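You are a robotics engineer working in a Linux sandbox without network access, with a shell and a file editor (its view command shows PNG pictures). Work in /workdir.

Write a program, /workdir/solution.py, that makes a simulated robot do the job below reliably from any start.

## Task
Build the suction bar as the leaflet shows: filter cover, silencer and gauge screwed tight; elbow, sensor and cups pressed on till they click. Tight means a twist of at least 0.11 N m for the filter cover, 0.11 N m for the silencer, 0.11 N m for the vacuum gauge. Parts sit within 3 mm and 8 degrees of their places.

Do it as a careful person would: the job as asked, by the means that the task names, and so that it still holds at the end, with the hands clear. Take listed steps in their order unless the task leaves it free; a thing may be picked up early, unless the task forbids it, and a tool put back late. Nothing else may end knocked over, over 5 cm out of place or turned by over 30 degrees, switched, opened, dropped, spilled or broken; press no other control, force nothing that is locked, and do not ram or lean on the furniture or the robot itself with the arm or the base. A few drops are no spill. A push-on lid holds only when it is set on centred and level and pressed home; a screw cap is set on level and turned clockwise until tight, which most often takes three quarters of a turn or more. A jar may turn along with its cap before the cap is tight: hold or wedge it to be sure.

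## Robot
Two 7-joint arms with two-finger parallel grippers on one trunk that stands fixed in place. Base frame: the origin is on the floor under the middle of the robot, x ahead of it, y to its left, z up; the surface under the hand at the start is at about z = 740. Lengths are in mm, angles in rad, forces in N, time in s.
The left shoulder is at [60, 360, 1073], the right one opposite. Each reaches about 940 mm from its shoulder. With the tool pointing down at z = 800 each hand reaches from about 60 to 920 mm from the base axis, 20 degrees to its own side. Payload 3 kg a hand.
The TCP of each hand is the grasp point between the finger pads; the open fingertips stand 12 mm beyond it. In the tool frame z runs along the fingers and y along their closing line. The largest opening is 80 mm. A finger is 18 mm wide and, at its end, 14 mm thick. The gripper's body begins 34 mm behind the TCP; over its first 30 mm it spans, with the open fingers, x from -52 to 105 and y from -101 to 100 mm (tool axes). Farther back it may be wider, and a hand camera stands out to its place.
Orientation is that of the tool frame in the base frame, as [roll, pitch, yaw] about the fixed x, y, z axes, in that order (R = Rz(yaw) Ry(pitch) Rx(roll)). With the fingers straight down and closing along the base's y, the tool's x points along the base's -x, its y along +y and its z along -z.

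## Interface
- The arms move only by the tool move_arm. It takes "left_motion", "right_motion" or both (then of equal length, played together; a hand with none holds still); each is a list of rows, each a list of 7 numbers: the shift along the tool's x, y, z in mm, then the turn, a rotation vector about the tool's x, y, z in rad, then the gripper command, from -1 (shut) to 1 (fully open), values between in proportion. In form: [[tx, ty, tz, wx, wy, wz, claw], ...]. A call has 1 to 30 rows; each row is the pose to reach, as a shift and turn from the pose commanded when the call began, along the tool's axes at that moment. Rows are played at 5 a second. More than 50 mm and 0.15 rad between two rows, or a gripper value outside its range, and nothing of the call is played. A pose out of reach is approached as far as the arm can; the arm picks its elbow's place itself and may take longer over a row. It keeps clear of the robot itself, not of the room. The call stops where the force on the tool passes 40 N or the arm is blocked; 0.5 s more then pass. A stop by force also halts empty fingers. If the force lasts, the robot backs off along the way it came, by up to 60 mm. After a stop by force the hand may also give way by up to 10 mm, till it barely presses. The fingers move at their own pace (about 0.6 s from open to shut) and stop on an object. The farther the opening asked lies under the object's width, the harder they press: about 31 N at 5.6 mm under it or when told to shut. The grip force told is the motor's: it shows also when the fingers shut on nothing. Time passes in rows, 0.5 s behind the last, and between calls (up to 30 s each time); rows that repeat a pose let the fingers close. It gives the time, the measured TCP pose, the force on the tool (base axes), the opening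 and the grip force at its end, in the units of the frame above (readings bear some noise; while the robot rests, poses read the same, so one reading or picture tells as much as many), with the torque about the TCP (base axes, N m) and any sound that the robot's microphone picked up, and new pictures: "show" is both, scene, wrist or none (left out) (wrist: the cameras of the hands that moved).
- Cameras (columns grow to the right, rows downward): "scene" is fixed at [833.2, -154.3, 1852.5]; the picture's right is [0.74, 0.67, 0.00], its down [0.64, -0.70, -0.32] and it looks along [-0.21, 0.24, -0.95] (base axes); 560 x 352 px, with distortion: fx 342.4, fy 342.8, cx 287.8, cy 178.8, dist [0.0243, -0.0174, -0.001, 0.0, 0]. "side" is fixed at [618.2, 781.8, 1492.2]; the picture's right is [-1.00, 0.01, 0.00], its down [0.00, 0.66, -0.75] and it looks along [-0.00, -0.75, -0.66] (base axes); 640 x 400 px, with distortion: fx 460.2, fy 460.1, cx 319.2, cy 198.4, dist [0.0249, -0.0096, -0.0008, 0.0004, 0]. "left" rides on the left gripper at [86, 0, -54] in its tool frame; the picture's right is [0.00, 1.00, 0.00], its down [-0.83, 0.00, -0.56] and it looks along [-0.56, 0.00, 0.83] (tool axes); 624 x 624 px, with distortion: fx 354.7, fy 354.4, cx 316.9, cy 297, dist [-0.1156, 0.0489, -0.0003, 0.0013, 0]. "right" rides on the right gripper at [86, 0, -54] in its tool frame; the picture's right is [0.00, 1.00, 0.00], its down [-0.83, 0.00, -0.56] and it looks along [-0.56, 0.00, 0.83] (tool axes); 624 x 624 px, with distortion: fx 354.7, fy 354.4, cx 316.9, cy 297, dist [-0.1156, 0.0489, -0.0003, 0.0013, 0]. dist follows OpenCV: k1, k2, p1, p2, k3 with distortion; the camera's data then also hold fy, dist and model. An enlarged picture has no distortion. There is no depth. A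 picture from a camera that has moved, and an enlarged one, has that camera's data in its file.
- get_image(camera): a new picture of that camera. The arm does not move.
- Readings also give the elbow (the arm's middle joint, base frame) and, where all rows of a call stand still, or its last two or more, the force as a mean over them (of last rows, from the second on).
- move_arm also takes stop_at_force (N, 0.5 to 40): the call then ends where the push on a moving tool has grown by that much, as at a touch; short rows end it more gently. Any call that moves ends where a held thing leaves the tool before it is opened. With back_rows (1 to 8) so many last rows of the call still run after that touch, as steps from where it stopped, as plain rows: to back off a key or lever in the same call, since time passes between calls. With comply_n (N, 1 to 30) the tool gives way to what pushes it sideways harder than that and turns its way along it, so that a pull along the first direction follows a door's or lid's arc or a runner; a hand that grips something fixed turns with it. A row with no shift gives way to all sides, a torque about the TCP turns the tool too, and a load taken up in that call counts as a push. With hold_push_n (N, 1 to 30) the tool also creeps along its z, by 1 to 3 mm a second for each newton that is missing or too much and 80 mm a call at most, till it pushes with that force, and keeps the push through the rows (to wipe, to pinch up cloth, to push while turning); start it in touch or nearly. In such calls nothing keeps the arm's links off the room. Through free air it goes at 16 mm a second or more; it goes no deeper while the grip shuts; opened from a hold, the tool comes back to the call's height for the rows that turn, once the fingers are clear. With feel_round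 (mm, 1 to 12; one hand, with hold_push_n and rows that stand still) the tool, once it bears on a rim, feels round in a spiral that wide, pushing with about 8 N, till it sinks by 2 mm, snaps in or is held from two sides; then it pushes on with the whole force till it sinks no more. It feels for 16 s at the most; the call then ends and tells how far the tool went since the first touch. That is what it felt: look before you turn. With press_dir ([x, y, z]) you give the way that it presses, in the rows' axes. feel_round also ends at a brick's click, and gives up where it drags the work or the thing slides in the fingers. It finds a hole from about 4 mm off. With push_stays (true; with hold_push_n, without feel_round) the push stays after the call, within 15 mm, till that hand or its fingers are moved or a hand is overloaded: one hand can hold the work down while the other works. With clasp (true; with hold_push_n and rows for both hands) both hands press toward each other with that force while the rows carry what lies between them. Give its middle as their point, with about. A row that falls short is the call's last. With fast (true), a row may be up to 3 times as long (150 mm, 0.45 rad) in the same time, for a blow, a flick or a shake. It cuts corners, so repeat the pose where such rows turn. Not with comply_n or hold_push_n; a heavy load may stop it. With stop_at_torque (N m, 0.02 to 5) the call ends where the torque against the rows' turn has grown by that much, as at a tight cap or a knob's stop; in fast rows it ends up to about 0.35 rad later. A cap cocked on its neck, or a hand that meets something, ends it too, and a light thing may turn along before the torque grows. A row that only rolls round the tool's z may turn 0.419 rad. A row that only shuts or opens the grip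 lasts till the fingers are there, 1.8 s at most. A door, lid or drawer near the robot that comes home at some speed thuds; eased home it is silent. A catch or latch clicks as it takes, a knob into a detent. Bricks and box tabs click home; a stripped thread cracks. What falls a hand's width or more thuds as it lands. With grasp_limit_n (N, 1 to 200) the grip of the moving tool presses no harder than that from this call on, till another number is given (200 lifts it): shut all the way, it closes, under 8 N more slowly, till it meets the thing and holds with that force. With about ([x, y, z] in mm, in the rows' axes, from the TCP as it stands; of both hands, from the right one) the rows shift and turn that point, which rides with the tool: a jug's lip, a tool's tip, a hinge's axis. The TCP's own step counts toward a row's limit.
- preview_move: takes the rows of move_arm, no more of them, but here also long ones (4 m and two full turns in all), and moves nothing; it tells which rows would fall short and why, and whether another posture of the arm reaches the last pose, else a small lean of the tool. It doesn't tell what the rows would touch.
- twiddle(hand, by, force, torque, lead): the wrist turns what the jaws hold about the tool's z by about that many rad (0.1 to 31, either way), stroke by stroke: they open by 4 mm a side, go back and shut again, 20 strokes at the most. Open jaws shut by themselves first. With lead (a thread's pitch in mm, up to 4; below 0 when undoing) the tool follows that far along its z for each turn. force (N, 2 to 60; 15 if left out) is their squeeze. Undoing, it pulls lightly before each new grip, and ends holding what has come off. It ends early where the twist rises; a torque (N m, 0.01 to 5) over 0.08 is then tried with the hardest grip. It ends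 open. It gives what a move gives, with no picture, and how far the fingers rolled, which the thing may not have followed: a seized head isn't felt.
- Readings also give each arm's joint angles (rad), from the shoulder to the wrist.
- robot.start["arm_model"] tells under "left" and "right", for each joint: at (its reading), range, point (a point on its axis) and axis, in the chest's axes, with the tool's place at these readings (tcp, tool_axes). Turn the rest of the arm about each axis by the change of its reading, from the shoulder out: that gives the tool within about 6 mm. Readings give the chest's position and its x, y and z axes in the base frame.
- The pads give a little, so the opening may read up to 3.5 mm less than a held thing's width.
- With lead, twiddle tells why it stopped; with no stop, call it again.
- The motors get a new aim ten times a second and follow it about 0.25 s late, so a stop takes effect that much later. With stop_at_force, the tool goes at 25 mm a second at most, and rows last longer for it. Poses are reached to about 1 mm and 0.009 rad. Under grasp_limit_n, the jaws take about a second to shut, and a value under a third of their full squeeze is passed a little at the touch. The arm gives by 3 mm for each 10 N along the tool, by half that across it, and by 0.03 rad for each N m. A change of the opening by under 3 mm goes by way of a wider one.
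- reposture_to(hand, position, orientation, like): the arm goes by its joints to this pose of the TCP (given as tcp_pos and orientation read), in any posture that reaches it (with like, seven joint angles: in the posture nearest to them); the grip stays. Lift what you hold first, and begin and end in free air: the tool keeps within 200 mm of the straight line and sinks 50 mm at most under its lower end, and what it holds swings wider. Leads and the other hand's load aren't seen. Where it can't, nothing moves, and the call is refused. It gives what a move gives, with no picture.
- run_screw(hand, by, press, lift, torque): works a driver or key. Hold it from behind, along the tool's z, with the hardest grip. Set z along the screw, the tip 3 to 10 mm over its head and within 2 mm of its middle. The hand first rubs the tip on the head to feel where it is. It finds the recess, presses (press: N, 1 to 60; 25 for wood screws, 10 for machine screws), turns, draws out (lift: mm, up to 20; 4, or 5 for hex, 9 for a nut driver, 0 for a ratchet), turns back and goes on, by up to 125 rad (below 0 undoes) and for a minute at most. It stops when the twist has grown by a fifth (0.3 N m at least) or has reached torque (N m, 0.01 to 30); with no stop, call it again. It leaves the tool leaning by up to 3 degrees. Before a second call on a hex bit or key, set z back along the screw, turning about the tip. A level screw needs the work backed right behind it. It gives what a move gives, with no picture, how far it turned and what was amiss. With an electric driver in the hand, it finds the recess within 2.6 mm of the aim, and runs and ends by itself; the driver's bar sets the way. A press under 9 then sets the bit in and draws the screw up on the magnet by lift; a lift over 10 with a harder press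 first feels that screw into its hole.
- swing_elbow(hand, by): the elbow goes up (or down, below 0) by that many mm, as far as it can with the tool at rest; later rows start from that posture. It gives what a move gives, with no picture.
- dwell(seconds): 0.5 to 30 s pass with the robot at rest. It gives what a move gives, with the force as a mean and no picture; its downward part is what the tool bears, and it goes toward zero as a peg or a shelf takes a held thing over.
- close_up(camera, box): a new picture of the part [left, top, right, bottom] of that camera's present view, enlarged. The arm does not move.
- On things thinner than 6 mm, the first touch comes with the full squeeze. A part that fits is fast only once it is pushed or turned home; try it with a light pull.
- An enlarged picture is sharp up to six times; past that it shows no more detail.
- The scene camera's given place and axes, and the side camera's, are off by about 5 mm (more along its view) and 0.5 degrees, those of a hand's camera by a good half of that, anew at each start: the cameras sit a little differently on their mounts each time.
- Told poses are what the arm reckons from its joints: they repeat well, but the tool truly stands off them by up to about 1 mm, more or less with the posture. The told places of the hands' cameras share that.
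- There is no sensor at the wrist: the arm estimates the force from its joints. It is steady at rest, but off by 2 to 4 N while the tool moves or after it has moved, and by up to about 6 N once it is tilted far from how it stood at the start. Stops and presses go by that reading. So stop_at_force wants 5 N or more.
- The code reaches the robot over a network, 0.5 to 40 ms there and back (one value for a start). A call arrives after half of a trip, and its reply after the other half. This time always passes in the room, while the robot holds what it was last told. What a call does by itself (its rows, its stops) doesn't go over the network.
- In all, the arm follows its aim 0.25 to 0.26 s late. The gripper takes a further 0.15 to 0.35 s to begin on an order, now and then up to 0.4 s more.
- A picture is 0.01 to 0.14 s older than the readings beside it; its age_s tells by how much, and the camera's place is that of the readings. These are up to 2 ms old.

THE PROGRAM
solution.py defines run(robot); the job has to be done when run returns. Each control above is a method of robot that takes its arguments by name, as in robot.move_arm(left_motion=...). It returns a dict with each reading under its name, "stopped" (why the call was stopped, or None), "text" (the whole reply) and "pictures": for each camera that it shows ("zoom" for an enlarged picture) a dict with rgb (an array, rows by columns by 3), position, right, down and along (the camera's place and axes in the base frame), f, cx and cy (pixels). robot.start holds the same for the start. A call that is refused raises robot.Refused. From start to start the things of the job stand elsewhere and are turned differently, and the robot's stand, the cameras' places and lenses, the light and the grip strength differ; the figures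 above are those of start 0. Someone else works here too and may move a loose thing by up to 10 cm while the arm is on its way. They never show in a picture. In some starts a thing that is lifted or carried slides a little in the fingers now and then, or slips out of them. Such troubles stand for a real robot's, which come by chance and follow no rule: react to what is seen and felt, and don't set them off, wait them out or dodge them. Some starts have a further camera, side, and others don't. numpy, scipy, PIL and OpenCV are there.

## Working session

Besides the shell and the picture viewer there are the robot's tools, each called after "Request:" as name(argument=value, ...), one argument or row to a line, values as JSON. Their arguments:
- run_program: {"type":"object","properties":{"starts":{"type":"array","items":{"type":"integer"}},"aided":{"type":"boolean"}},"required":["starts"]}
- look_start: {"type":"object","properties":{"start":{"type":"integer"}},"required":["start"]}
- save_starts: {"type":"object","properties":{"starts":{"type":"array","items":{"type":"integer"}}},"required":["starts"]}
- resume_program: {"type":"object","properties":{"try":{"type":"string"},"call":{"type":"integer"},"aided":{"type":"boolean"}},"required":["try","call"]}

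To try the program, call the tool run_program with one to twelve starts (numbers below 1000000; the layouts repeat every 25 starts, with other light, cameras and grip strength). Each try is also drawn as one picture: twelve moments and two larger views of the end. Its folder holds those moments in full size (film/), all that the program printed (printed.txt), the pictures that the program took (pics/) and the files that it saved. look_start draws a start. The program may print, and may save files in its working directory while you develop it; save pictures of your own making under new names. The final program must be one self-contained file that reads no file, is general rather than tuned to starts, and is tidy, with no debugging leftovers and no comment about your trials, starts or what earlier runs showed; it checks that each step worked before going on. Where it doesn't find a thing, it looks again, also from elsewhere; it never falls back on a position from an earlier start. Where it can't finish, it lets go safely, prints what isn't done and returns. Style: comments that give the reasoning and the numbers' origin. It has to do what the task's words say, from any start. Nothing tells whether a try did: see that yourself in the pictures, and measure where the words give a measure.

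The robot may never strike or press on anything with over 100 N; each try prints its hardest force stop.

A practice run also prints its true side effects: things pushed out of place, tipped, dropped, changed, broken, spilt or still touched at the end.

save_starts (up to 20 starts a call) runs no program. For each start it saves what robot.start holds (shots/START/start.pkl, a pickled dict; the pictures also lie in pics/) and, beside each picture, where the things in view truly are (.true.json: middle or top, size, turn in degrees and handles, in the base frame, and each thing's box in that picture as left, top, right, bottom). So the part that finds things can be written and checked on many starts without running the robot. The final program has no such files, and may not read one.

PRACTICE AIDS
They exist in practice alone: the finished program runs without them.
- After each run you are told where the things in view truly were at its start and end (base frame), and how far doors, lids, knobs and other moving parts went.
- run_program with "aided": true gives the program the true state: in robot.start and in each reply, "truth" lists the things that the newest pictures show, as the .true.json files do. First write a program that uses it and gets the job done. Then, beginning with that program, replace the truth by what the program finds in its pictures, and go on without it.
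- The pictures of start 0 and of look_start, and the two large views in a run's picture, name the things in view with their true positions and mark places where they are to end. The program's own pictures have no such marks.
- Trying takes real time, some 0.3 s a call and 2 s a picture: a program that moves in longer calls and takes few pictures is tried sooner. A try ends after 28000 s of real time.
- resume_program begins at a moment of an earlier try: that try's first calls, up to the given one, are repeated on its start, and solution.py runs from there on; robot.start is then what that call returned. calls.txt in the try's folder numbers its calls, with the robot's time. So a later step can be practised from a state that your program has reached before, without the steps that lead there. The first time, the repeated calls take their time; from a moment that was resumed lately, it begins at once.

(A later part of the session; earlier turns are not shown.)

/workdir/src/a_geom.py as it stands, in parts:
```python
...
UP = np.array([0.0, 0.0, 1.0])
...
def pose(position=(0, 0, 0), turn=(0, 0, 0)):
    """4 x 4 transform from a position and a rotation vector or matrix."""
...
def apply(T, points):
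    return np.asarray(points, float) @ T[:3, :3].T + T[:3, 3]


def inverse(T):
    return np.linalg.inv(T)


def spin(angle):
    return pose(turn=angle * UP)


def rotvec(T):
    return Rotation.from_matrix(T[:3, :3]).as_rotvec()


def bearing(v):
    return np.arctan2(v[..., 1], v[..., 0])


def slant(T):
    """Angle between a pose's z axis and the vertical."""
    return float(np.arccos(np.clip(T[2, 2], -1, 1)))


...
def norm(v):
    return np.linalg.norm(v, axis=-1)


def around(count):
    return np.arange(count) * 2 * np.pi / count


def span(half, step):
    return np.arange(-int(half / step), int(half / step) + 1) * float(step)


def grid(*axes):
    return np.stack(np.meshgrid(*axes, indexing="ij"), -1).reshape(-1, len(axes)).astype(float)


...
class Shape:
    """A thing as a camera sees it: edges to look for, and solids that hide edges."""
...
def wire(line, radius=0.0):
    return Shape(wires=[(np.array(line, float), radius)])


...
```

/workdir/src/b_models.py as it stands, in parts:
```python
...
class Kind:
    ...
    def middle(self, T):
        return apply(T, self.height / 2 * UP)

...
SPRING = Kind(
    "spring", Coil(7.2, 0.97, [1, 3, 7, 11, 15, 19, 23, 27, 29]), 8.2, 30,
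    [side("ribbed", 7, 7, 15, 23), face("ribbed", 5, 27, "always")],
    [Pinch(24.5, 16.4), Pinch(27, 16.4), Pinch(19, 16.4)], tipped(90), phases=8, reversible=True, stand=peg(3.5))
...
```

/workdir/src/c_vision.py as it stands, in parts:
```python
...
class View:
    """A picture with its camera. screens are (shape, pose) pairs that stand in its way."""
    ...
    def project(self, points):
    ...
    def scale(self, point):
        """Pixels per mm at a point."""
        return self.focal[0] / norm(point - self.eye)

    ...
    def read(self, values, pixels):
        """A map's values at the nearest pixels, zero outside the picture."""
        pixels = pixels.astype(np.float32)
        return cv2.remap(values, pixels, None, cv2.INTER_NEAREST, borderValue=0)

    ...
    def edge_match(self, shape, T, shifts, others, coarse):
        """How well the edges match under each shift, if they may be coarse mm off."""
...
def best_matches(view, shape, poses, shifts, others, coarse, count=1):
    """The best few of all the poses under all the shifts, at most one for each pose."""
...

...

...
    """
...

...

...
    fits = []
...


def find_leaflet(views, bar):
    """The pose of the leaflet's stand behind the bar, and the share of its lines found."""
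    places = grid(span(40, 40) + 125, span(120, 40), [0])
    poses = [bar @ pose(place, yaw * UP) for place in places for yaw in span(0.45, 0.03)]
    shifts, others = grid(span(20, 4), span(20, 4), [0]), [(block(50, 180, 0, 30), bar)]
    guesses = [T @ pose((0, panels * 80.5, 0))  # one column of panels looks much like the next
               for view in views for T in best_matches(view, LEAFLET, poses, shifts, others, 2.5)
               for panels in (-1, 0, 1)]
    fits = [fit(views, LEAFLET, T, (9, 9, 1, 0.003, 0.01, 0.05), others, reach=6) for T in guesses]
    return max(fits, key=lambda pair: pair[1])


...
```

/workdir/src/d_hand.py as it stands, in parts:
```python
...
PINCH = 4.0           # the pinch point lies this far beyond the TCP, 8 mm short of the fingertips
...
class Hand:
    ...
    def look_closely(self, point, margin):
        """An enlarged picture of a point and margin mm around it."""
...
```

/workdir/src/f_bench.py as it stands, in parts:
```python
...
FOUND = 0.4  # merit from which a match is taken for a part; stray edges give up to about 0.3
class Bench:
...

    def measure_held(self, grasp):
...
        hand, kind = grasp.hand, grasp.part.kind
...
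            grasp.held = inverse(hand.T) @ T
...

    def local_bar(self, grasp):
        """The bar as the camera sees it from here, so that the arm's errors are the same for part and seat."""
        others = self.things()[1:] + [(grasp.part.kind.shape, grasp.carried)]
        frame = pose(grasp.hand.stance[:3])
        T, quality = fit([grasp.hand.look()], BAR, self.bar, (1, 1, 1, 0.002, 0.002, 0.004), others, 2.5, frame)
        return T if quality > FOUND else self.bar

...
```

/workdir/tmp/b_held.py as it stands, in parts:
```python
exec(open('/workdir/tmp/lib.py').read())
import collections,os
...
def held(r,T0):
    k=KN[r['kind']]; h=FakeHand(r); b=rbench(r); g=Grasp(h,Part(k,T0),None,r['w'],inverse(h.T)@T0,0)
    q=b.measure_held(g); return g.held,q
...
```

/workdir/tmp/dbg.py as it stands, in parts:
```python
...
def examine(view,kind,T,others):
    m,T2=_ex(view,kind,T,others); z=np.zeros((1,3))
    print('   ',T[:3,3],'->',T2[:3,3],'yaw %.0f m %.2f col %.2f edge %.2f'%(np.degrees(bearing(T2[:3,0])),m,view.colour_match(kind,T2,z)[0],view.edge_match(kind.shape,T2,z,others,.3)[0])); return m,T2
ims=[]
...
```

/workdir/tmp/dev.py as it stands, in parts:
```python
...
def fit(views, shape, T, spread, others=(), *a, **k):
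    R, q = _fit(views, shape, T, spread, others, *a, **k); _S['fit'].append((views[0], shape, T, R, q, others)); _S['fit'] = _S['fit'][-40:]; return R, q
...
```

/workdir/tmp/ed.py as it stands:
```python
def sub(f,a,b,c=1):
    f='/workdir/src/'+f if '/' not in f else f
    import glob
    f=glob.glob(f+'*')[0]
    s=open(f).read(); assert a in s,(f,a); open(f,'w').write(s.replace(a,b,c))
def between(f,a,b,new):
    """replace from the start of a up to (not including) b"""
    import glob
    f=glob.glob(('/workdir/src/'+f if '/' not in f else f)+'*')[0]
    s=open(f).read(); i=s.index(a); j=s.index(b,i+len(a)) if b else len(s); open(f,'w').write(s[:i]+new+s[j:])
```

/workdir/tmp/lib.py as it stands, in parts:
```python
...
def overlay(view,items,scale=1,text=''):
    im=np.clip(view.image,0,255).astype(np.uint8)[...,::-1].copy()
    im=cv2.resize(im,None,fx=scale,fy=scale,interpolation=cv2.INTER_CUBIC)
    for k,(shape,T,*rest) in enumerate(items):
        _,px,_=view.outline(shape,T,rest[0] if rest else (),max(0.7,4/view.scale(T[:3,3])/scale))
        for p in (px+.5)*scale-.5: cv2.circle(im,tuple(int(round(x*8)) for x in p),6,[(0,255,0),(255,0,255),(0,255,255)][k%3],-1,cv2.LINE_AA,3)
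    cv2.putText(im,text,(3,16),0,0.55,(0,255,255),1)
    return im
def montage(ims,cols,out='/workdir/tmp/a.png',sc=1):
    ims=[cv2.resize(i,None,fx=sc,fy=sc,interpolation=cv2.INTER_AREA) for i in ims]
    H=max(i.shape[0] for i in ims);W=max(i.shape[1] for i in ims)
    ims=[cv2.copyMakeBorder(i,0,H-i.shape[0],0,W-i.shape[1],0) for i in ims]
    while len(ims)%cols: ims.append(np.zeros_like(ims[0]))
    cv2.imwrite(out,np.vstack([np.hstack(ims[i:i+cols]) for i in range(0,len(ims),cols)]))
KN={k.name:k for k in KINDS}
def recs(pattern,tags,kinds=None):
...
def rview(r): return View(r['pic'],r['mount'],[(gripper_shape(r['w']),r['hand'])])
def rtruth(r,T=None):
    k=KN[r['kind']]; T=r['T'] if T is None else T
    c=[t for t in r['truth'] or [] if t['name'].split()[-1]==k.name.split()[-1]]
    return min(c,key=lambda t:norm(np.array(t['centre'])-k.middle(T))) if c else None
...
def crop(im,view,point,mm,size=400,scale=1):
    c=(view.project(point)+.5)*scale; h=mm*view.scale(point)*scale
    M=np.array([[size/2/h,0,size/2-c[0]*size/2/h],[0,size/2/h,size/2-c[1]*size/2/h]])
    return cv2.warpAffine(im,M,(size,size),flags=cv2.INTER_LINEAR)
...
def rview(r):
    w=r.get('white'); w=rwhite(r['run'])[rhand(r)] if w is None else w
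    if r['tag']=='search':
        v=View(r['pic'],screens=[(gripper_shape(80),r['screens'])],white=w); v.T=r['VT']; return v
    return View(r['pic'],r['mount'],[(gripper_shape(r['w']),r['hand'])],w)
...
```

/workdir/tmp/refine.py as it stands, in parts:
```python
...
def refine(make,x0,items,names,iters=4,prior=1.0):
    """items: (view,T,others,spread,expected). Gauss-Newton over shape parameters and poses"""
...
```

View /workdir/tmp/a.png

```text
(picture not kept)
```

```bash
cd /workdir && python - <<'EOF'
exec(open('tmp/ed.py').read())
sub('c_','''def find_leaflet(''','''def find_held(view, kind, T, pinch):
    """Fit a part that was at T when the pads closed on it. Gives a merit from 0 to 1, and its pose.

    pinch is the tool's frame at the pads, between which the part can only slide and swing.
    """
    def swung(T, angles):
        return [pinch @ pose(turn=(0, angle, 0)) @ inverse(pinch) @ T for angle in angles]

    def slides(x, y, z):
        return grid(x, y, z) @ pinch[:3, :3].T

    fine = slides(span(2, 0.5), span(1.5, 0.5), span(2, 0.5))
    guesses = best_matches(view, kind.shape, swung(T, span(0.42, 0.07)),
                           slides(span(9, 1), span(1, 1), span(13, 1)), (), 0.8, count=4)
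    fits = []
    for guess, swings in [(T, [0])] + [(guess, span(0.035, 0.035)) for guess in guesses]:
        [guess] = best_matches(view, kind.shape, [guess @ spin(turn) for turn in around(kind.phases)], fine, (), 0.3)
        [guess] = best_matches(view, kind.shape, swung(guess, swings), fine / 2, (), 0.2)
        moved, quality = fit([view], kind.shape, guess, (2, 1, 2, 0.01, 0.05, 0.1), (), 0.8, pinch)
        edges = max(0, view.edge_match(kind.shape, moved, np.zeros((1, 3)), (), 0.2)[0])
        change = inverse(pinch) @ moved @ inverse(T) @ pinch
        # The farther it would have had to slide and swing, the better its edges have to match.
        fits.append((np.sqrt(quality * edges) - 0.005 * norm(change[:3, 3]) - 0.2 * slant(inverse(T) @ moved), moved))
    return max(fits, key=lambda pair: pair[0])


def find_leaflet(''')
between('f_','    def measure_held','    def local_bar','''    def measure_held(self, grasp):
        """See how a part sits in the fingers, where it may have slid or swung. Gives the match's merit."""
        hand, kind = grasp.hand, grasp.part.kind
        view = hand.look_closely(kind.middle(grasp.carried), max(kind.radius, kind.height / 2) + 17)
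        merit, T = find_held(view, kind, grasp.carried, hand.T @ pose(PINCH * UP))
        if merit > FOUND / 2:
            grasp.held = inverse(hand.T) @ T
        return merit

''')
EOF
python tmp/b_held.py '015*' 2>&1 | tail -60
```

```text
015_1 45 spring q 0.61 0.53 d [ 0.7 -0.7  0.8  0.3] pert [-3.6  0.3  3.8 -8. ] true [ 2.5 -0.6  0.5] 1 0
015_1 59 spring q 0.62 0.45 d [-0.  -0.1  0.3  0.4] pert [ 2.2  0.2  1.  -1.3] true [ 2.5 -0.3  0. ] 0 1
015_1 75 spring q 0.55 0.49 d [ 3.   0.5 -1.5  0.7] pert [ 0.7  0.1 -0.4  0. ] true [ 0.2  0.3 -3.2] 0 1
015_1 159 ejector cartridge q 0.91 0.87 d [ 0.8 -0.5 -8.5  0.2] pert [-0.  0.  0. -0.] true [-0.1 -0.6 -0.2] 0 0
015_1 179 ejector cartridge q 0.90 0.65 d [-0.  -0.7 -0.   0.1] pert [ 0.7 -0.  -1.5  3.7] true [ 1.8 -0.  -0.1] 0 0
015_13 31 spring q 0.55 0.44 d [-0.3 -0.2  0.2 -0.5] pert [  1.   -0.1   0.6 -11.8] true [ 1.4 -0.1 -0.1] 0 0
015_13 73 spring q 0.54 0.53 d [0.2 0.7 1.2 0.3] pert [ 1.6 -0.1 -1.6  0.4] true [0.  0.4 0.1] 1 0
015_13 143 filter q 0.89 0.80 d [ 0.3  1.4 -1.8  2. ] pert [ 0.  0. -0.  0.] true [-0.4  0.9 -0.2] 2 2
015_13 172 filter cover q 0.78 0.78 d [ 2.4  0.1 -1.5  0.8] pert [-0.  0.  0. -0.] true [ 2.7  1.2 -0.5] 0 1
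015_13 177 filter cover q 0.77 0.74 d [ 1.5 -0.1  0.5 -2.4] pert [ 0.5  0.  -1.1  0.9] true [2.2 0.8 0.5] 3 3
015_13 182 filter cover q 0.79 0.77 d [ 2.  -0.  -0.6 -2.8] pert [-0.  0. -0.  0.] true [ 2.8  1.7 -1.2] 4 3
015_13 247 silencer q 0.82 0.78 d [ 2.8  0.9 -0.1  0.1] pert [-0.  0.  0.  0.] true [0. 0. 0.] None 0
015_16 64 spring q 0.60 0.45 d [ 2.3  0.6 -3.   5.4] pert [  1.6   0.6  -0.7 -11.4] true [-1.1 -0.4 -0.3] 6 5
015_16 69 spring q 0.51 0.69 d [ 1.3 -0.1 -2.1 -2.4] pert [ 1.2  0.2 -1.3  8.4] true [-3.9  2.2 -0. ] 6 3
015_16 73 spring q 0.57 0.62 d [ 1.3 -0.2 -0.8 -0.7] pert [ 1.3  0.  -2.8  7.8] true [-4.6  2.   1.9] 7 1
015_16 100 spring q 0.60 0.59 d [ 2.3 -1.3 -3.   0.8] pert [ 0.   0.   0.2 -0.2] true [-1.8  0.8 -3.9] 0 1
015_16 170 filter q 0.87 0.84 d [ 0.9 -0.1 -1.9  0.1] pert [ 0. -0. -0.  0.] true [-2.1  0.6 -1.1] 0 0
015_16 199 filter cover q 0.81 0.78 d [-1.9 -0.2 -1.5  0.1] pert [-0. -0. -0.  0.] true [-0.3  0.8  0.4] 0 0
015_16 407 cup q 0.91 0.87 d [ 6.8  0.7 -4.9  0.2] pert [ 0.2 -0.   0.1 -0.4] true [-0.3  0.3 -0. ] 2 2
015_22 36 spring q 0.56 0.52 d [ 0.2  1.4 -0.9 -0.5] pert [-2.4 -0.1  3.8 -3.2] true [-0.9 -0.9 -0.1] 1 1
015_22 37 spring q 0.49 0.52 d [ 5.7  1.3 -4.  -4.1] pert [  2.3  -0.4  -1.7 -10.2] true [-1.  -1.2  1.5] 1 10
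015_22 51 spring q 0.46 0.44 d [-5.7  0.7  5.9 -6.4] pert [-0.4 -0.2  0.2  0.5] true [-9.6 -1.9  5.5] 0 7
015_22 56 spring q 0.40 0.45 d [-7.7  0.9  3.   4.7] pert [-0.6 -0.8 -0.2  7.6] true [-14.5  -3.    5.4] 20 5
015_22 70 spring q 0.61 0.51 d [ 0.9  0.8 -0.2 -0.6] pert [-7.7 -0.1  6.2 -0.1] true [-1.2 -0.9  0.4] 1 1
015_22 84 spring q 0.60 0.48 d [-0.3  1.4 -0.  -0.1] pert [  3.5   0.3  -2.  -12.1] true [-0.6 -1.   0.3] 1 1
015_22 98 spring q 0.66 0.64 d [-2.   1.6 -0.2 -0.3] pert [-0.  -0.   0.4  0.4] true [-1.2 -1.1 -0.2] 0 0
015_22 112 spring q 0.60 0.54 d [ 1.6 -1.2 -1.8  0. ] pert [-0.2 -0.   0.2 -0. ] true [-1.5  0.6 -2.4] 0 0
015_22 230 ejector cartridge q 0.83 0.59 d [ 2.3  0.9  0.4 -0.2] pert [ 1.1  0.1 -0.6 -4.1] true [-2.4 -0.1  0.2] 1 1
015_22 235 ejector cartridge q 0.74 0.85 d [  4.7  -0.4  -0.6 -10.1] pert [ 1.3  0.  -1.9  2.2] true [-3.1  1.5  2. ] 8 10
015_22 457 cup q 0.48 0.81 d [ 1.5  0.4 -1.  -0.6] pert [-0.6  0.2  0.7  0.5] true [ 1.6  0.5 -0.1] 3 1
spring             25 q min 0.40 med [0.6  1.39 0.53 0.84 0.65 0.76] max [ 8.3  6.4  9.9 12.1] mean d [ 0.1  0.3 -0.3 -0.1]
bush               16 q min 0.87 med [0.92 1.22 0.11 0.01 0.01 0.45] max [1.9 0.4 0.1 0. ] mean d [ 0.6  0.1 -0.4  0.1]
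filter             4 q min 0.87 med [0.89 2.03 0.23 0.01 0.   0.47] max [2.3 2.  0.  0. ] mean d [ 0.2  0.3 -1.7  0.6]
ejector cartridge  7 q min 0.74 med [0.85 1.25 0.19 0.19 0.16 0.41] max [ 8.6 10.1  2.3  4.1] mean d [ 1.2  0.1 -1.5 -1.4]
filter cover       6 q min 0.77 med [0.8  1.85 0.65 0.01 0.01 0.48] max [2.8 2.8 1.2 0.9] mean d [ 1.   0.  -0.7 -0.6]
silencer           4 q min 0.82 med [0.84 1.53 0.16 0.01 0.   0.5 ] max [2.9 0.2 0.  0. ] mean d [ 0.9  0.5 -0.4  0.1]
gauge              3 q min 0.86 med [0.87 1.58 0.14 0.   0.   0.74] max [1.6 0.2 0.  0. ] mean d [1.  0.4 0.3 0.1]
sensor             10 q min 0.93 med [0.95 0.65 0.1  0.01 0.01 0.48] max [1.1 0.5 0.  0. ] mean d [-0.1 -0.1 -0.   0.1]
elbow              3 q min 0.88 med [0.88 0.66 0.39 0.   0.01 0.47] max [1.3 0.5 0.  0.1] mean d [-0.3  0.2 -0.3  0.4]
cup                15 q min 0.48 med [0.86 0.88 0.15 0.01 0.   0.79] max [8.4 0.6 1.  0.5] mean d [ 0.6  0.  -0.3 -0. ]
```

```bash
cd /workdir && cat > tmp/dbgh.py <<'EOF'
__name__='x'
exec(open('/workdir/tmp/b_held.py').read())
ims=[]
for a in sys.argv[1:]:
    run,n=a.split(':')
    for r in [r for r in recs(run.replace('_','_start'),('held',)) if r['n']==int(n)]:
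        k=KN[r['kind']]; H,q=held(r,r['T0']); T=r['hand']@H; v=rview(r); t=rtruth(r)
        print(a,'q %.2f'%q,'yaw %.0f'%np.degrees(bearing(T[:3,0])),t and (t['yaw'],t['tilt']),r['w'],H[:3,3])
        ims.append(overlay(v,[(k.shape,T)],1,a))
montage(ims,min(len(ims),3),sc=1 if len(ims)<3 else .75)
EOF
python tmp/dbgh.py 015_1:75 015_16:100 015_22:51 015_1:45 015_22:70 015_22:457
```

```text
015_1:75 q 0.55 yaw -127 (-115.0, 0) 15.4 [-12.87   0.53  20.61]
015_16:100 q 0.60 yaw -72 (-115.0, 0) 15.5 [-14.78  -1.32  19.85]
015_22:51 q 0.46 yaw 62 (-78.0, 0) 15.9 [-2.06  0.74 33.94]
015_1:45 q 0.61 yaw -159 (-103.0, 1) 16.0 [ 3.63 -0.73 29.86]
015_22:70 q 0.61 yaw -26 (-51.0, 1) 15.4 [ 4.49  0.8  28.01]
015_22:457 q 0.48 yaw 6 (-43.0, 3) 49.7 [ 9.82  0.42 34.58]
```

View /workdir/tmp/a.png

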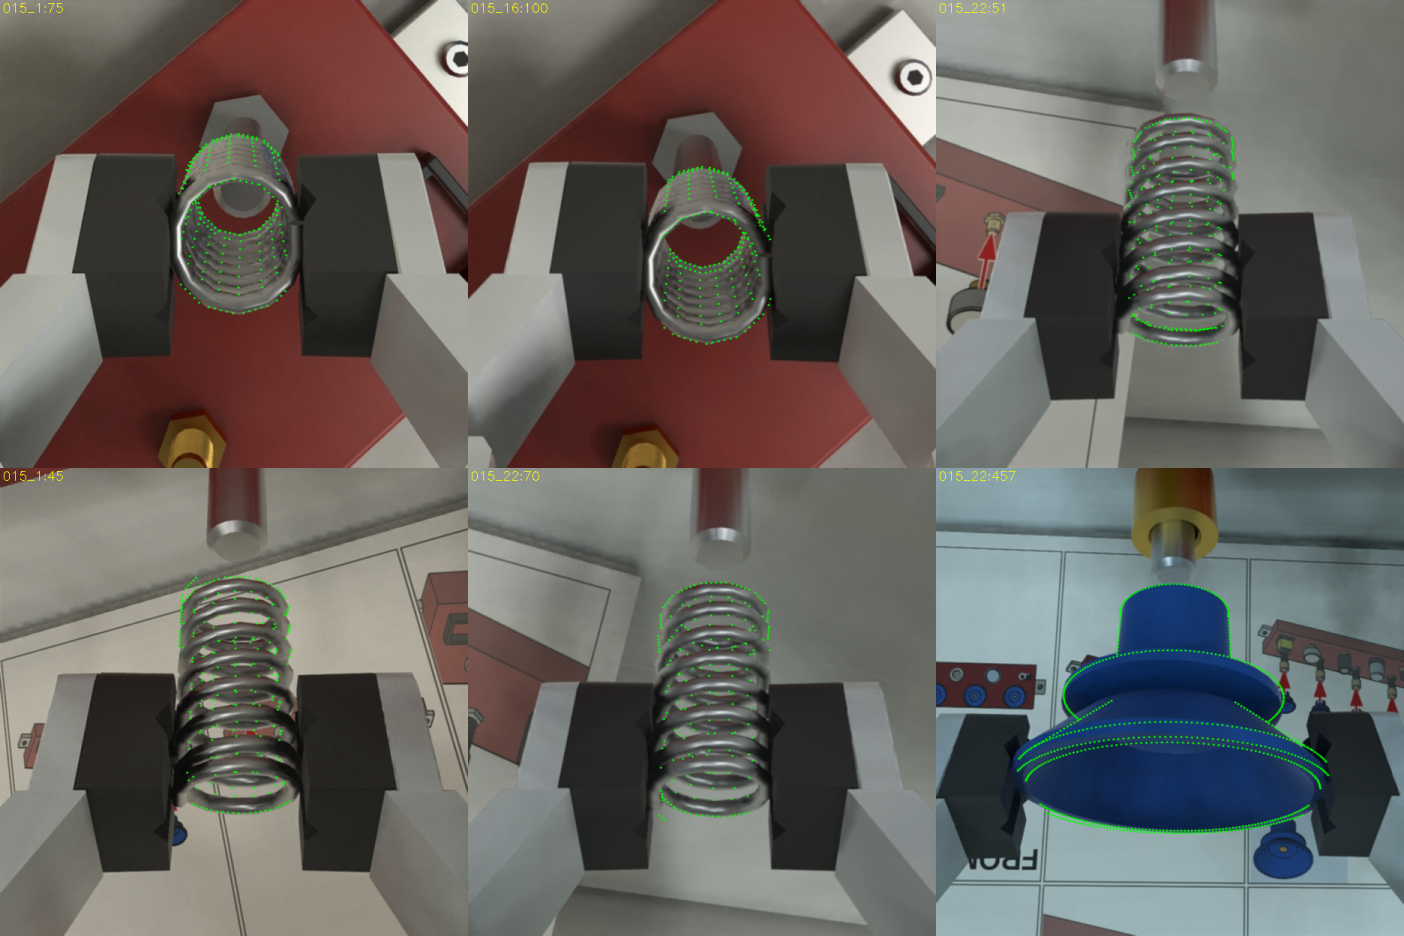

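```bash
cd /workdir && cat > tmp/t14.py <<'EOF'
exec(open('/workdir/tmp/lib.py').read())
ims=[]
for r in recs('015*',('held',),['spring']):
    k=SPRING; v=rview(r); t=rtruth(r)
    if t['tilt']>2: continue
    T=pose(np.array(t['centre'])-15*UP,np.radians(t['yaw'])*UP); pinch=r['hand']@pose(PINCH*UP)
    out=[]
    for ph in np.radians([0,15,-15,30,-30,60,-60,120,180]):
        [G]=best_matches(v,k.shape,[T@spin(ph)],grid(span(2,.25),span(2,.25),span(.5,.25)),(),.15)
        M,q=fit([v],k.shape,G,(2,1,2,.01,.05,.1),(),.6,pinch); e=v.edge_match(k.shape,M,np.zeros((1,3)),(),.15)[0]
        out.append('%.2f/%.2f'%(q,e))
        if ph==0: d=np.r_[k.middle(M)-t['centre'],np.degrees(rotvec(M@inverse(T)))]; ims.append(crop(overlay(v,[(k.shape,M)],2),v,k.middle(M),21,450,2))
    print(r['run'],r['n'],*out,d.round(1))
montage(ims[:6],3)
EOF
python tmp/t14.py
```

```text
015_1 31 0.83/0.55 0.84/0.46 0.82/0.49 0.81/0.53 0.80/0.52 0.73/0.51 0.74/0.48 0.66/0.50 0.58/0.34 [-2.3  0.2  0.1  0.1 -0.2 -1.5]
015_1 45 0.82/0.58 0.80/0.49 0.84/0.54 0.79/0.55 0.83/0.57 0.71/0.51 0.78/0.48 0.62/0.49 0.58/0.37 [-2.2  0.6 -0.1 -0.6  0.2  1.5]
015_1 59 0.84/0.53 0.82/0.47 0.81/0.48 0.83/0.43 0.80/0.51 0.72/0.39 0.68/0.37 0.69/0.36 0.61/0.29 [-2.4  0.3 -0.   0.2 -0.5 -0.5]
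015_1 75 0.73/0.40 0.64/0.37 0.72/0.46 0.72/0.36 0.71/0.36 0.67/0.33 0.71/0.41 0.63/0.38 0.63/0.38 [-0.4 -0.   1.8  0.2  0.2 -0.3]
015_13 31 0.81/0.50 0.78/0.48 0.78/0.48 0.79/0.47 0.79/0.46 0.74/0.44 0.70/0.45 0.62/0.36 0.59/0.39 [-2.   0.1  0.   0.1 -0.4 -1.6]
015_13 45 0.81/0.56 0.76/0.54 0.80/0.59 0.76/0.51 0.76/0.58 0.70/0.51 0.69/0.52 0.62/0.37 0.53/0.32 [-1.9  0.1  0.3  0.2 -0.5 -1.2]
015_13 59 0.82/0.52 0.79/0.53 0.63/0.38 0.80/0.50 0.54/0.26 0.68/0.41 0.58/0.29 0.56/0.37 0.58/0.34 [-2.3  1.1 -0.6 -0.1 -0.4 -0.3]
015_13 73 0.71/0.43 0.69/0.46 0.67/0.41 0.62/0.38 0.73/0.44 0.67/0.45 0.68/0.43 0.67/0.41 0.67/0.44 [ 0.2 -0.4  1.6  0.3  0.5  0.2]
015_16 31 0.84/0.59 0.82/0.52 0.84/0.55 0.80/0.56 0.81/0.59 0.72/0.53 0.74/0.52 0.61/0.39 0.63/0.38 [ 0.6  0.2  0.1  0.  -0.1  0.2]
015_16 45 0.84/0.61 0.82/0.57 0.83/0.57 0.82/0.56 0.80/0.56 0.72/0.54 0.70/0.53 0.61/0.48 0.62/0.39 [ 0.8  0.1 -0.1 -0.2  0.1  0.6]
015_16 59 0.88/0.63 0.85/0.60 0.78/0.57 0.83/0.58 0.80/0.61 0.70/0.52 0.69/0.46 0.63/0.29 0.56/0.31 [ 1.3  0.7  0.5 -0.2 -0.1  0.2]
015_16 86 0.85/0.64 0.83/0.61 0.84/0.61 0.81/0.66 0.80/0.62 0.73/0.55 0.71/0.54 0.63/0.44 0.63/0.44 [ 0.9  0.1 -0.5 -0.  -0.2 -0.2]
015_16 100 0.78/0.51 0.77/0.51 0.77/0.52 0.74/0.49 0.76/0.48 0.66/0.43 0.73/0.50 0.63/0.41 0.66/0.45 [ 1.6 -0.6  2.6  0.5  0.5 -0.2]
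015_22 36 0.82/0.50 0.80/0.48 0.77/0.45 0.79/0.46 0.82/0.47 0.73/0.48 0.77/0.48 0.68/0.45 0.67/0.43 [ 1.2  0.8 -0.6 -0.3  0.4  1.2]
015_22 37 0.81/0.55 0.77/0.49 0.79/0.47 0.80/0.49 0.81/0.54 0.70/0.49 0.77/0.51 0.68/0.48 0.66/0.43 [ 1.2  0.9 -0.4 -0.4  0.4  2.1]
015_22 51 0.81/0.43 0.78/0.46 0.77/0.49 0.81/0.34 0.76/0.42 0.65/0.36 0.74/0.38 0.64/0.36 0.56/0.30 [ 1.2  0.5 -0.6  0.1  0.4 -0.4]
015_22 70 0.86/0.52 0.83/0.47 0.80/0.47 0.81/0.48 0.80/0.50 0.74/0.40 0.69/0.44 0.67/0.44 0.61/0.34 [ 1.1  0.8 -0.5  0.3  0.5 -2.8]
015_22 84 0.83/0.49 0.82/0.47 0.81/0.47 0.81/0.43 0.78/0.46 0.72/0.38 0.74/0.42 0.64/0.32 0.57/0.27 [ 0.7  1.  -0.3  0.9  0.3 -2.7]
015_22 98 0.85/0.63 0.82/0.52 0.81/0.56 0.81/0.55 0.78/0.59 0.73/0.50 0.70/0.47 0.65/0.44 0.64/0.41 [ 1.2  1.  -0.1  0.  -0.2 -0.2]
015_22 112 0.76/0.48 0.73/0.42 0.74/0.47 0.63/0.41 0.72/0.45 0.65/0.40 0.70/0.45 0.65/0.40 0.64/0.40 [ 1.5 -0.6  2.5 -0.1  0.4  0.3]
```

View /workdir/tmp/a.png

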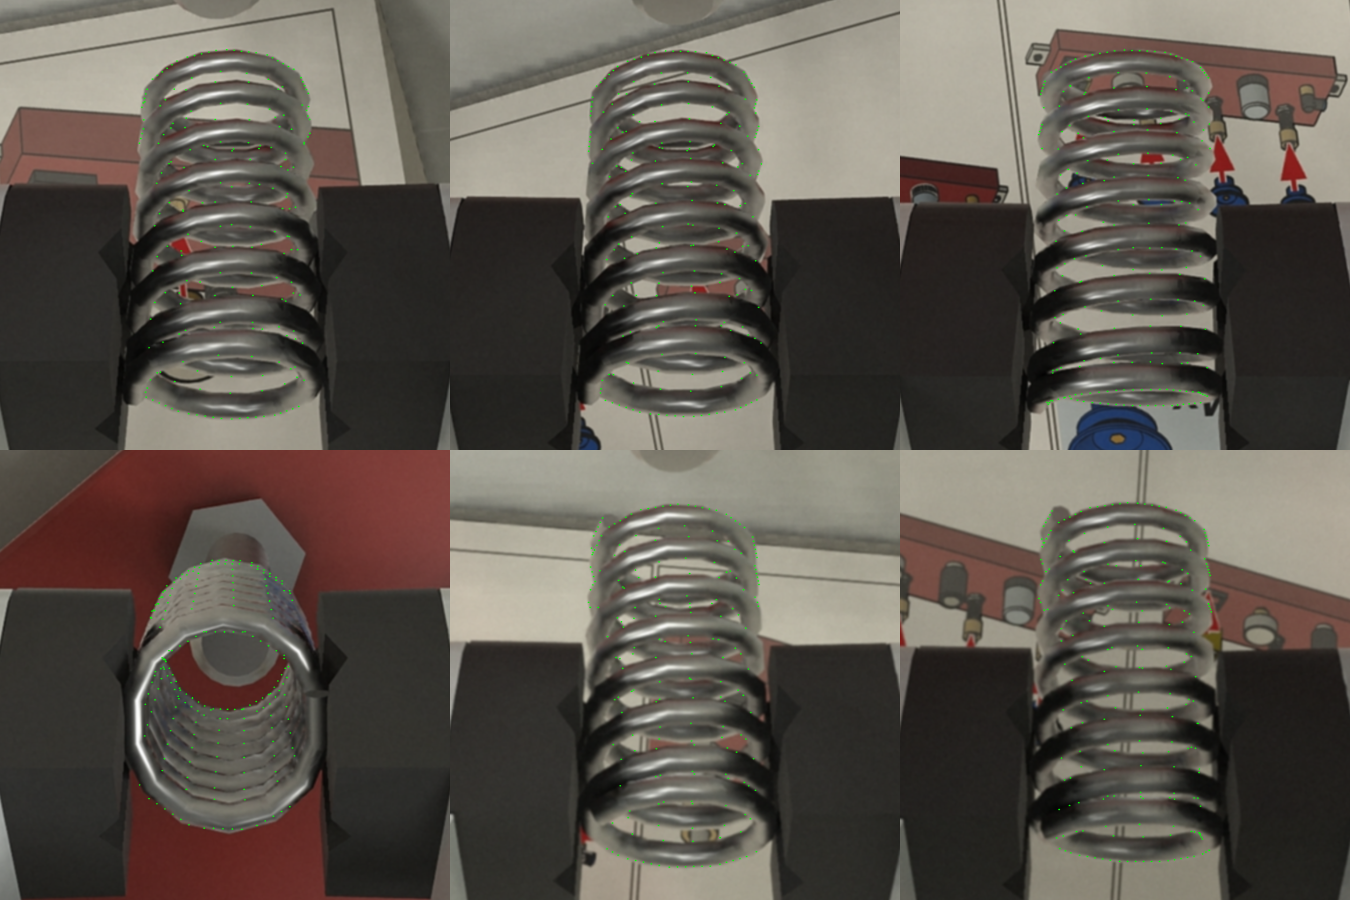

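```bash
cd /workdir && ls shots | wc -l && ls shots/1/pics && python - <<'EOF'
exec(open('/workdir/tmp/lib.py').read())
ims=[]
for s in (1,16):
    st=pickle.load(open(f'shots/{s}/start.pkl','rb'))
    v=View(st['pictures']['left']); T=pose(st['left_tcp_pos'],Rotation.from_euler('xyz',st['left_orientation']).as_matrix())
    print(inverse(T)@v.T, st['left_gripper_width'])
    im=np.asarray(st['pictures']['left']['rgb'])[...,::-1].copy()
    for sg in (-1,1): ims.append(crop(im,v,apply(T,(0,sg*47,0)),24,440))
    ims.append(cv2.resize(im,(440,440)))
montage(ims,3)
EOF
```

```text
25
000_left.json
000_left.png
000_left.true.json
000_right.json
000_right.png
000_right.true.json
000_scene.json
000_scene.png
000_scene.true.json
000_side.json
000_side.png
000_side.true.json
[[  0.    -0.83  -0.56  87.  ]
 [  1.     0.     0.    -0.08]
 [ -0.    -0.56   0.83 -53.8 ]
 [  0.     0.     0.     1.  ]] 80.0
[[  0.    -0.83  -0.56  85.2 ]
 [  1.    -0.     0.    -0.17]
 [ -0.    -0.56   0.83 -53.7 ]
 [  0.     0.     0.     1.  ]] 80.0
```

View /workdir/tmp/a.png

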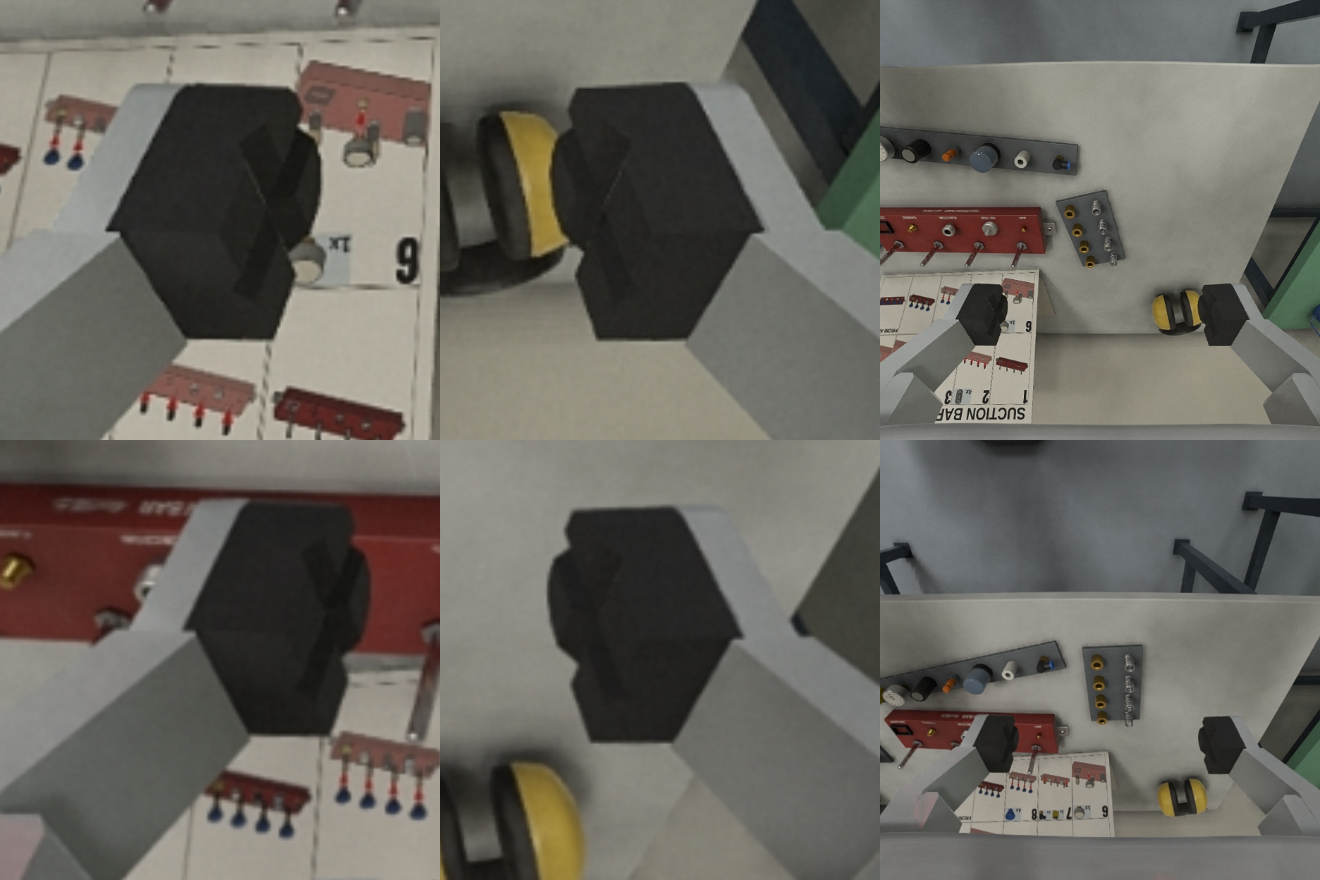

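```bash
cd /workdir && cat tmp/refine.py; cat tmp/t13.py | head -40; cat > tmp/t15.py <<'EOF'
exec(open('/workdir/tmp/lib.py').read())
st=pickle.load(open('shots/1/start.pkl','rb'))
v=View(st['pictures']['left']); T=pose(st['left_tcp_pos'],Rotation.from_euler('xyz',st['left_orientation']).as_matrix())
# corners picked in the two crops (left crop, right crop)
P={'tip inner':((295,88),(575-440,88)),'tip outer':((185,85),(690-440,85)),'base outer':((108,231),(765-440,231)),'base outer2':((120,232),(752-440,232)),'far outer':((187,338),(687-440,339)),'far inner':((278,338),(595-440,339)),'base inner':((225,231),(650-440,231))}
def px(sg,p):
    c=apply(T,(0,sg*47,0)); cc=v.project(c)+.5; h=24*v.scale(c); return (np.array(p)-220)*h/220+cc
for n,(a,b) in P.items():
    A,B=px(-1,a),px(1,b)
    r=least_squares(lambda x:np.r_[v.project(apply(T,(x[0],x[3]-x[1],x[2])))-A,v.project(apply(T,(x[0],x[3]+x[1],x[2])))-B,0.0001*(x[1]-45)],[0,45,0,0])
    for y in (40,50):
        r=least_squares(lambda x:np.r_[v.project(apply(T,(x[0],x[2]-y,x[1])))-A,v.project(apply(T,(x[0],x[2]+y,x[1])))-B],[0,0,0]); print(n,y,r.x,end=' | ')
    print()
EOF
python tmp/t15.py
```

```text
exec(open('/workdir/tmp/lib.py').read())
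def refine(make,x0,items,names,iters=4,prior=1.0):
    """items: (view,T,others,spread,expected). Gauss-Newton over shape parameters and poses"""
    x=np.array(x0,float); n=len(x); items=[list(i) for i in items]
    for it in range(iters):
        H=np.eye(n)/prior**2; g=-(x-np.array(x0))/prior**2; sh=make(*x); shs=[make(*(x+0.05*e)) for e in np.eye(n)]; Q=[]
        for I in items:
            v,T,o,spread,exp=I; T,q=fit([v],sh,T,spread,o,reach=.7,expected=exp); I[1]=T; Q.append(q)
            sc=v.scale(T[:3,3]); P,px,N=v.outline(sh,T,o,.7)
            if len(P)<8 or q<.45: continue
            lim=max(1.2,(.6 if it<iters-2 else .35)*sc); miss,tr=v.nearest_edges(px,N,lim)
            J=[]
            def resid(s):
                _,p2,n2=v.outline(s,T,(),.3); d,i=KDTree(p2).query(px); return np.where((d<.4*sc)&(np.abs((n2[i]*N).sum(1))>.95),((p2[i]-px)*n2[i]).sum(1)*np.sign((n2[i]*N).sum(1)),np.nan)
            r0=resid(sh); J=np.array([(resid(s)-r0)/.05 for s in shs]).T
            bad=~np.isfinite(J).all(1)|(np.abs(np.nan_to_num(J)).max(1)>2.5*sc); J[bad]=0
            pull=((v.project(P+.01*np.eye(3)[:,None])-px)*N).sum(2).T/.01; Jp=np.c_[pull,np.cross(P-T[:3,3],pull)]/lim; J=J/lim; m=miss/lim
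            w=tr/(1+(m/.5)**2)**2*~bad
            A=(Jp.T*w)@Jp+np.diag(np.array(spread,float)**-2); B=(J.T*w)@Jp
            so=np.r_[T[:3,3]-exp[:3,3],rotvec(T@inverse(exp))]; gp=(Jp.T*w)@m-so/np.array(spread)**2
            H+=(J.T*w)@J-B@np.linalg.solve(A,B.T); g+=(J.T*w)@m-B@np.linalg.solve(A,gp)
        x=x+np.linalg.solve(H,g)
    print('q %.3f n %d'%(np.mean(Q),len(Q)),' '.join(f'{a}={b:.2f}({s:.2f})' for a,b,s in zip(names.split(),x,np.sqrt(np.diag(np.linalg.inv(H))))))
    return x,items
def items_of(kind,tags=('held','reloc','seated'),yaw=None,pat='015*',n=14,extra=None):
    out=[]
    for r in recs(pat,tags,(kind,)):
        k=KN[r['kind']]; t=rtruth(r); T=r['T']
        if t and (norm(np.array(t['centre'])-k.middle(T))>(8 if kind=='elbow' else 2.8) or t['tilt']>1): continue
        if slant(T)>.03: continue
        T=pose(T[:3,3],(np.radians(t['yaw']+yaw) if yaw is not None else bearing(T[:3,0]))*UP)
        out.append((rview(r),T,rothers(r)+(extra(r) if extra else []),(1,1,.4,.008,.008,.006 if yaw is not None else .1),T))
    return out[::max(1,len(out)//n)]
exec(open('/workdir/tmp/refine.py').read())
w=sys.argv[1:]
if 'a' in w:
  refine(lambda r,w,a,b,c,d:Coil(r,w,[a,b,c,d,15,30-d,30-c,30-b,30-a]),[7.2,1,1,3,7,11],items_of('spring',yaw=0),'r w a b c d')
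if 'b' in w:
  refine(lambda r,h,a,b,c:turned((r,0),(r,h),rings=[0,1],bore=b)+rings((a,h),(b,h-c),(b,c)),[10,18,6.1,5.3,.8],items_of('bush'),'r h a b c')
  refine(lambda r,h,a:turned((r,0),(r,h),rings=[0,1],bore=a)+rings((a,h)),[10,26,4.8],items_of('filter'),'r h a')
  hold=lambda r:[(turned((9.5,0),(9.5,12),rings=[]),r['T'])]*int(r['tag']=='reloc' and r['T'][2,3]>744)
  refine(lambda r,a,b,c,d,t,h,e:turned((4.8,0),(r,e),(r,a),(r,b),(r,c),(r,d),(r,34.5),(t,h),rings=[1,2,3,4,5,7]),[6,5,7,28.25,30,4.8,36,1.5],items_of('cartridge',extra=hold),'r a b c d t h e',iters=6)
  def elbow(r,z1,rt,zs,rs,rc,y0,y1):
    col=lambda y:wire(circle(rc,y)[:,[0,2,1]]+zs*UP)
    return turned((r,0),(r,z1),(r,26.8),(rt,30),rings=[0,1,3])+wire([(0,8,zs),(0,y0,zs)],rs)+wire([(0,y0,zs),(0,y1,zs)],rc)+col(y0)+col(y1)+block(4.6,6.5,17.4,26.6,(0,13))
  x,I=refine(elbow,[7.9,13,6,22,6.5,7,17,20],items_of('elbow',yaw=90),'r z1 rt zs rs rc y0 y1',iters=6)
  montage([crop(overlay(v,[(elbow(*x),T,o)],2),v,apply(T,(0,6,15)),20,400,2)[::-1,::-1] for v,T,o,*_ in I[:6]],3)
if 'c' in w:
  refine(lambda r,a,rt,h,rd,hd:turned((r,0),(r,a),(rt,h),rings=[0,1,2])+rings((rd,hd)),[14.9,35.85,13,38,10,38.15],items_of('silencer'),'r a rt h rd hd')
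  refine(lambda x,y,h,r,a,b,c:rounded_block(x,y,h,r)+wire(rectangle(a,b,c)),[11,15,31.8,1.5,8,12,32.05],items_of('sensor'),'x y h r a b c')
  refine(lambda r,a,b,c,d,e,f:turned((9,0),(9,14),(r,a),(r,b),(c,d),rings=[0,2,3,4])+rings((e,f)),[20,14.9,30.9,19,32,17.8,32.2],items_of('gauge'),'r a b c d e f')
  refine(lambda r0,a,b,R,c,d,e:turned((r0,0),(r0,15),(a,b),(13,22),(R,c),(R,d),rings=[0,2,4,5])+rings((e,d)),[11,19.9,18.9,26,32.9,34.9,24],items_of('cup'),'r0 a b R c d e')
  refine(lambda a,b,c,d:turned((a,0),(a,b),(c,b),(c,d),rings=[0,2,3]),[18.4,11.75,17.5,40.9],items_of('cover'),'a b c d')
tip inner 40 [ 8.31  9.01 -0.32] | tip inner 50 [-11.37  24.72  -0.37] | 
tip outer 40 [25.61 -4.8  -0.1 ] | tip outer 50 [10.26  7.45 -0.1 ] | 
base outer 40 [ 25.89 -17.21  -0.19] | base outer 50 [10.62 -8.06 -0.22] | 
base outer2 40 [ 24.52 -16.42  -0.23] | base outer2 50 [ 8.89 -7.07 -0.27] | 
far outer 40 [ 10.1  -16.43  -0.16] | far outer 50 [-9.12 -7.08 -0.18] | 
far inner 40 [-6.35 -8.12 -0.19] | far inner 50 [-29.69   3.3   -0.22] | 
base inner 40 [11.  -7.9 -0.1] | base inner 50 [-8.    3.57 -0.1 ] | 
```

```bash
cd /workdir && cat > tmp/t15.py <<'EOF'
exec(open('/workdir/tmp/refine.py').read())
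def pads(a,z0,z1,o1,o0,of,di,op=80):
    sh=Shape()
    for s in (-1,1):
        y=lambda d:s*(op/2+d)
        sh+=wire([(a,y(1),z1),(a,y(8),z1)])+wire([(a,y(o1),z1-1),(a,y(o0),z0+1)])+wire([(a-1,y(of),z0),(-a,y(of),z0),(-a,y(di),z0),(-a+6,y(di),z0)])+wire([(-a,y(di),z0),(-a,y(di),z0+4)])+wire([(a,y(di),z1),(a-4,y(di),z1)])
    return sh
I=[]
for s in range(25):
    st=pickle.load(open(f'shots/{s}/start.pkl','rb'))
    for h in ('left','right'):
        v=View(st['pictures'][h]); T=pose(st[h+'_tcp_pos'],Rotation.from_euler('xyz',st[h+'_orientation']).as_matrix())
        sh=pads(8.75,-7,9.5,9.7,11,10,0)
        [G]=best_matches(v,sh,[T],grid(span(4,.5),span(3,.5),span(4,.5)),(),.3)
        I.append((v,G,(),(9,9,9,.003,.003,.003),T))
x,J=refine(pads,[8.75,-7,9.5,9.7,11,10,0],I,'a z0 z1 o1 o0 of di',iters=6,prior=np.array([1,1,1,1,1,1,.01]))
D=np.array([(inverse(j[4])@j[1])[:3,3] for j in J]); print(D.mean(0),D.std(0))
montage([crop(overlay(j[0],[(pads(*x),j[1])],4),j[0],apply(j[1],(0,s*47,0)),16,400,4) for j in J[:12:4] for s in (-1,1)],3)
EOF
python tmp/t15.py
```

```text
q 0.551 n 50 a=8.68(0.05) z0=-6.34(0.64) z1=9.71(0.64) o1=10.69(0.09) o0=11.33(0.05) of=9.78(0.04) di=-0.00(0.01)
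[-1.6   0.07  2.11] [2.52 1.79 1.85]
```

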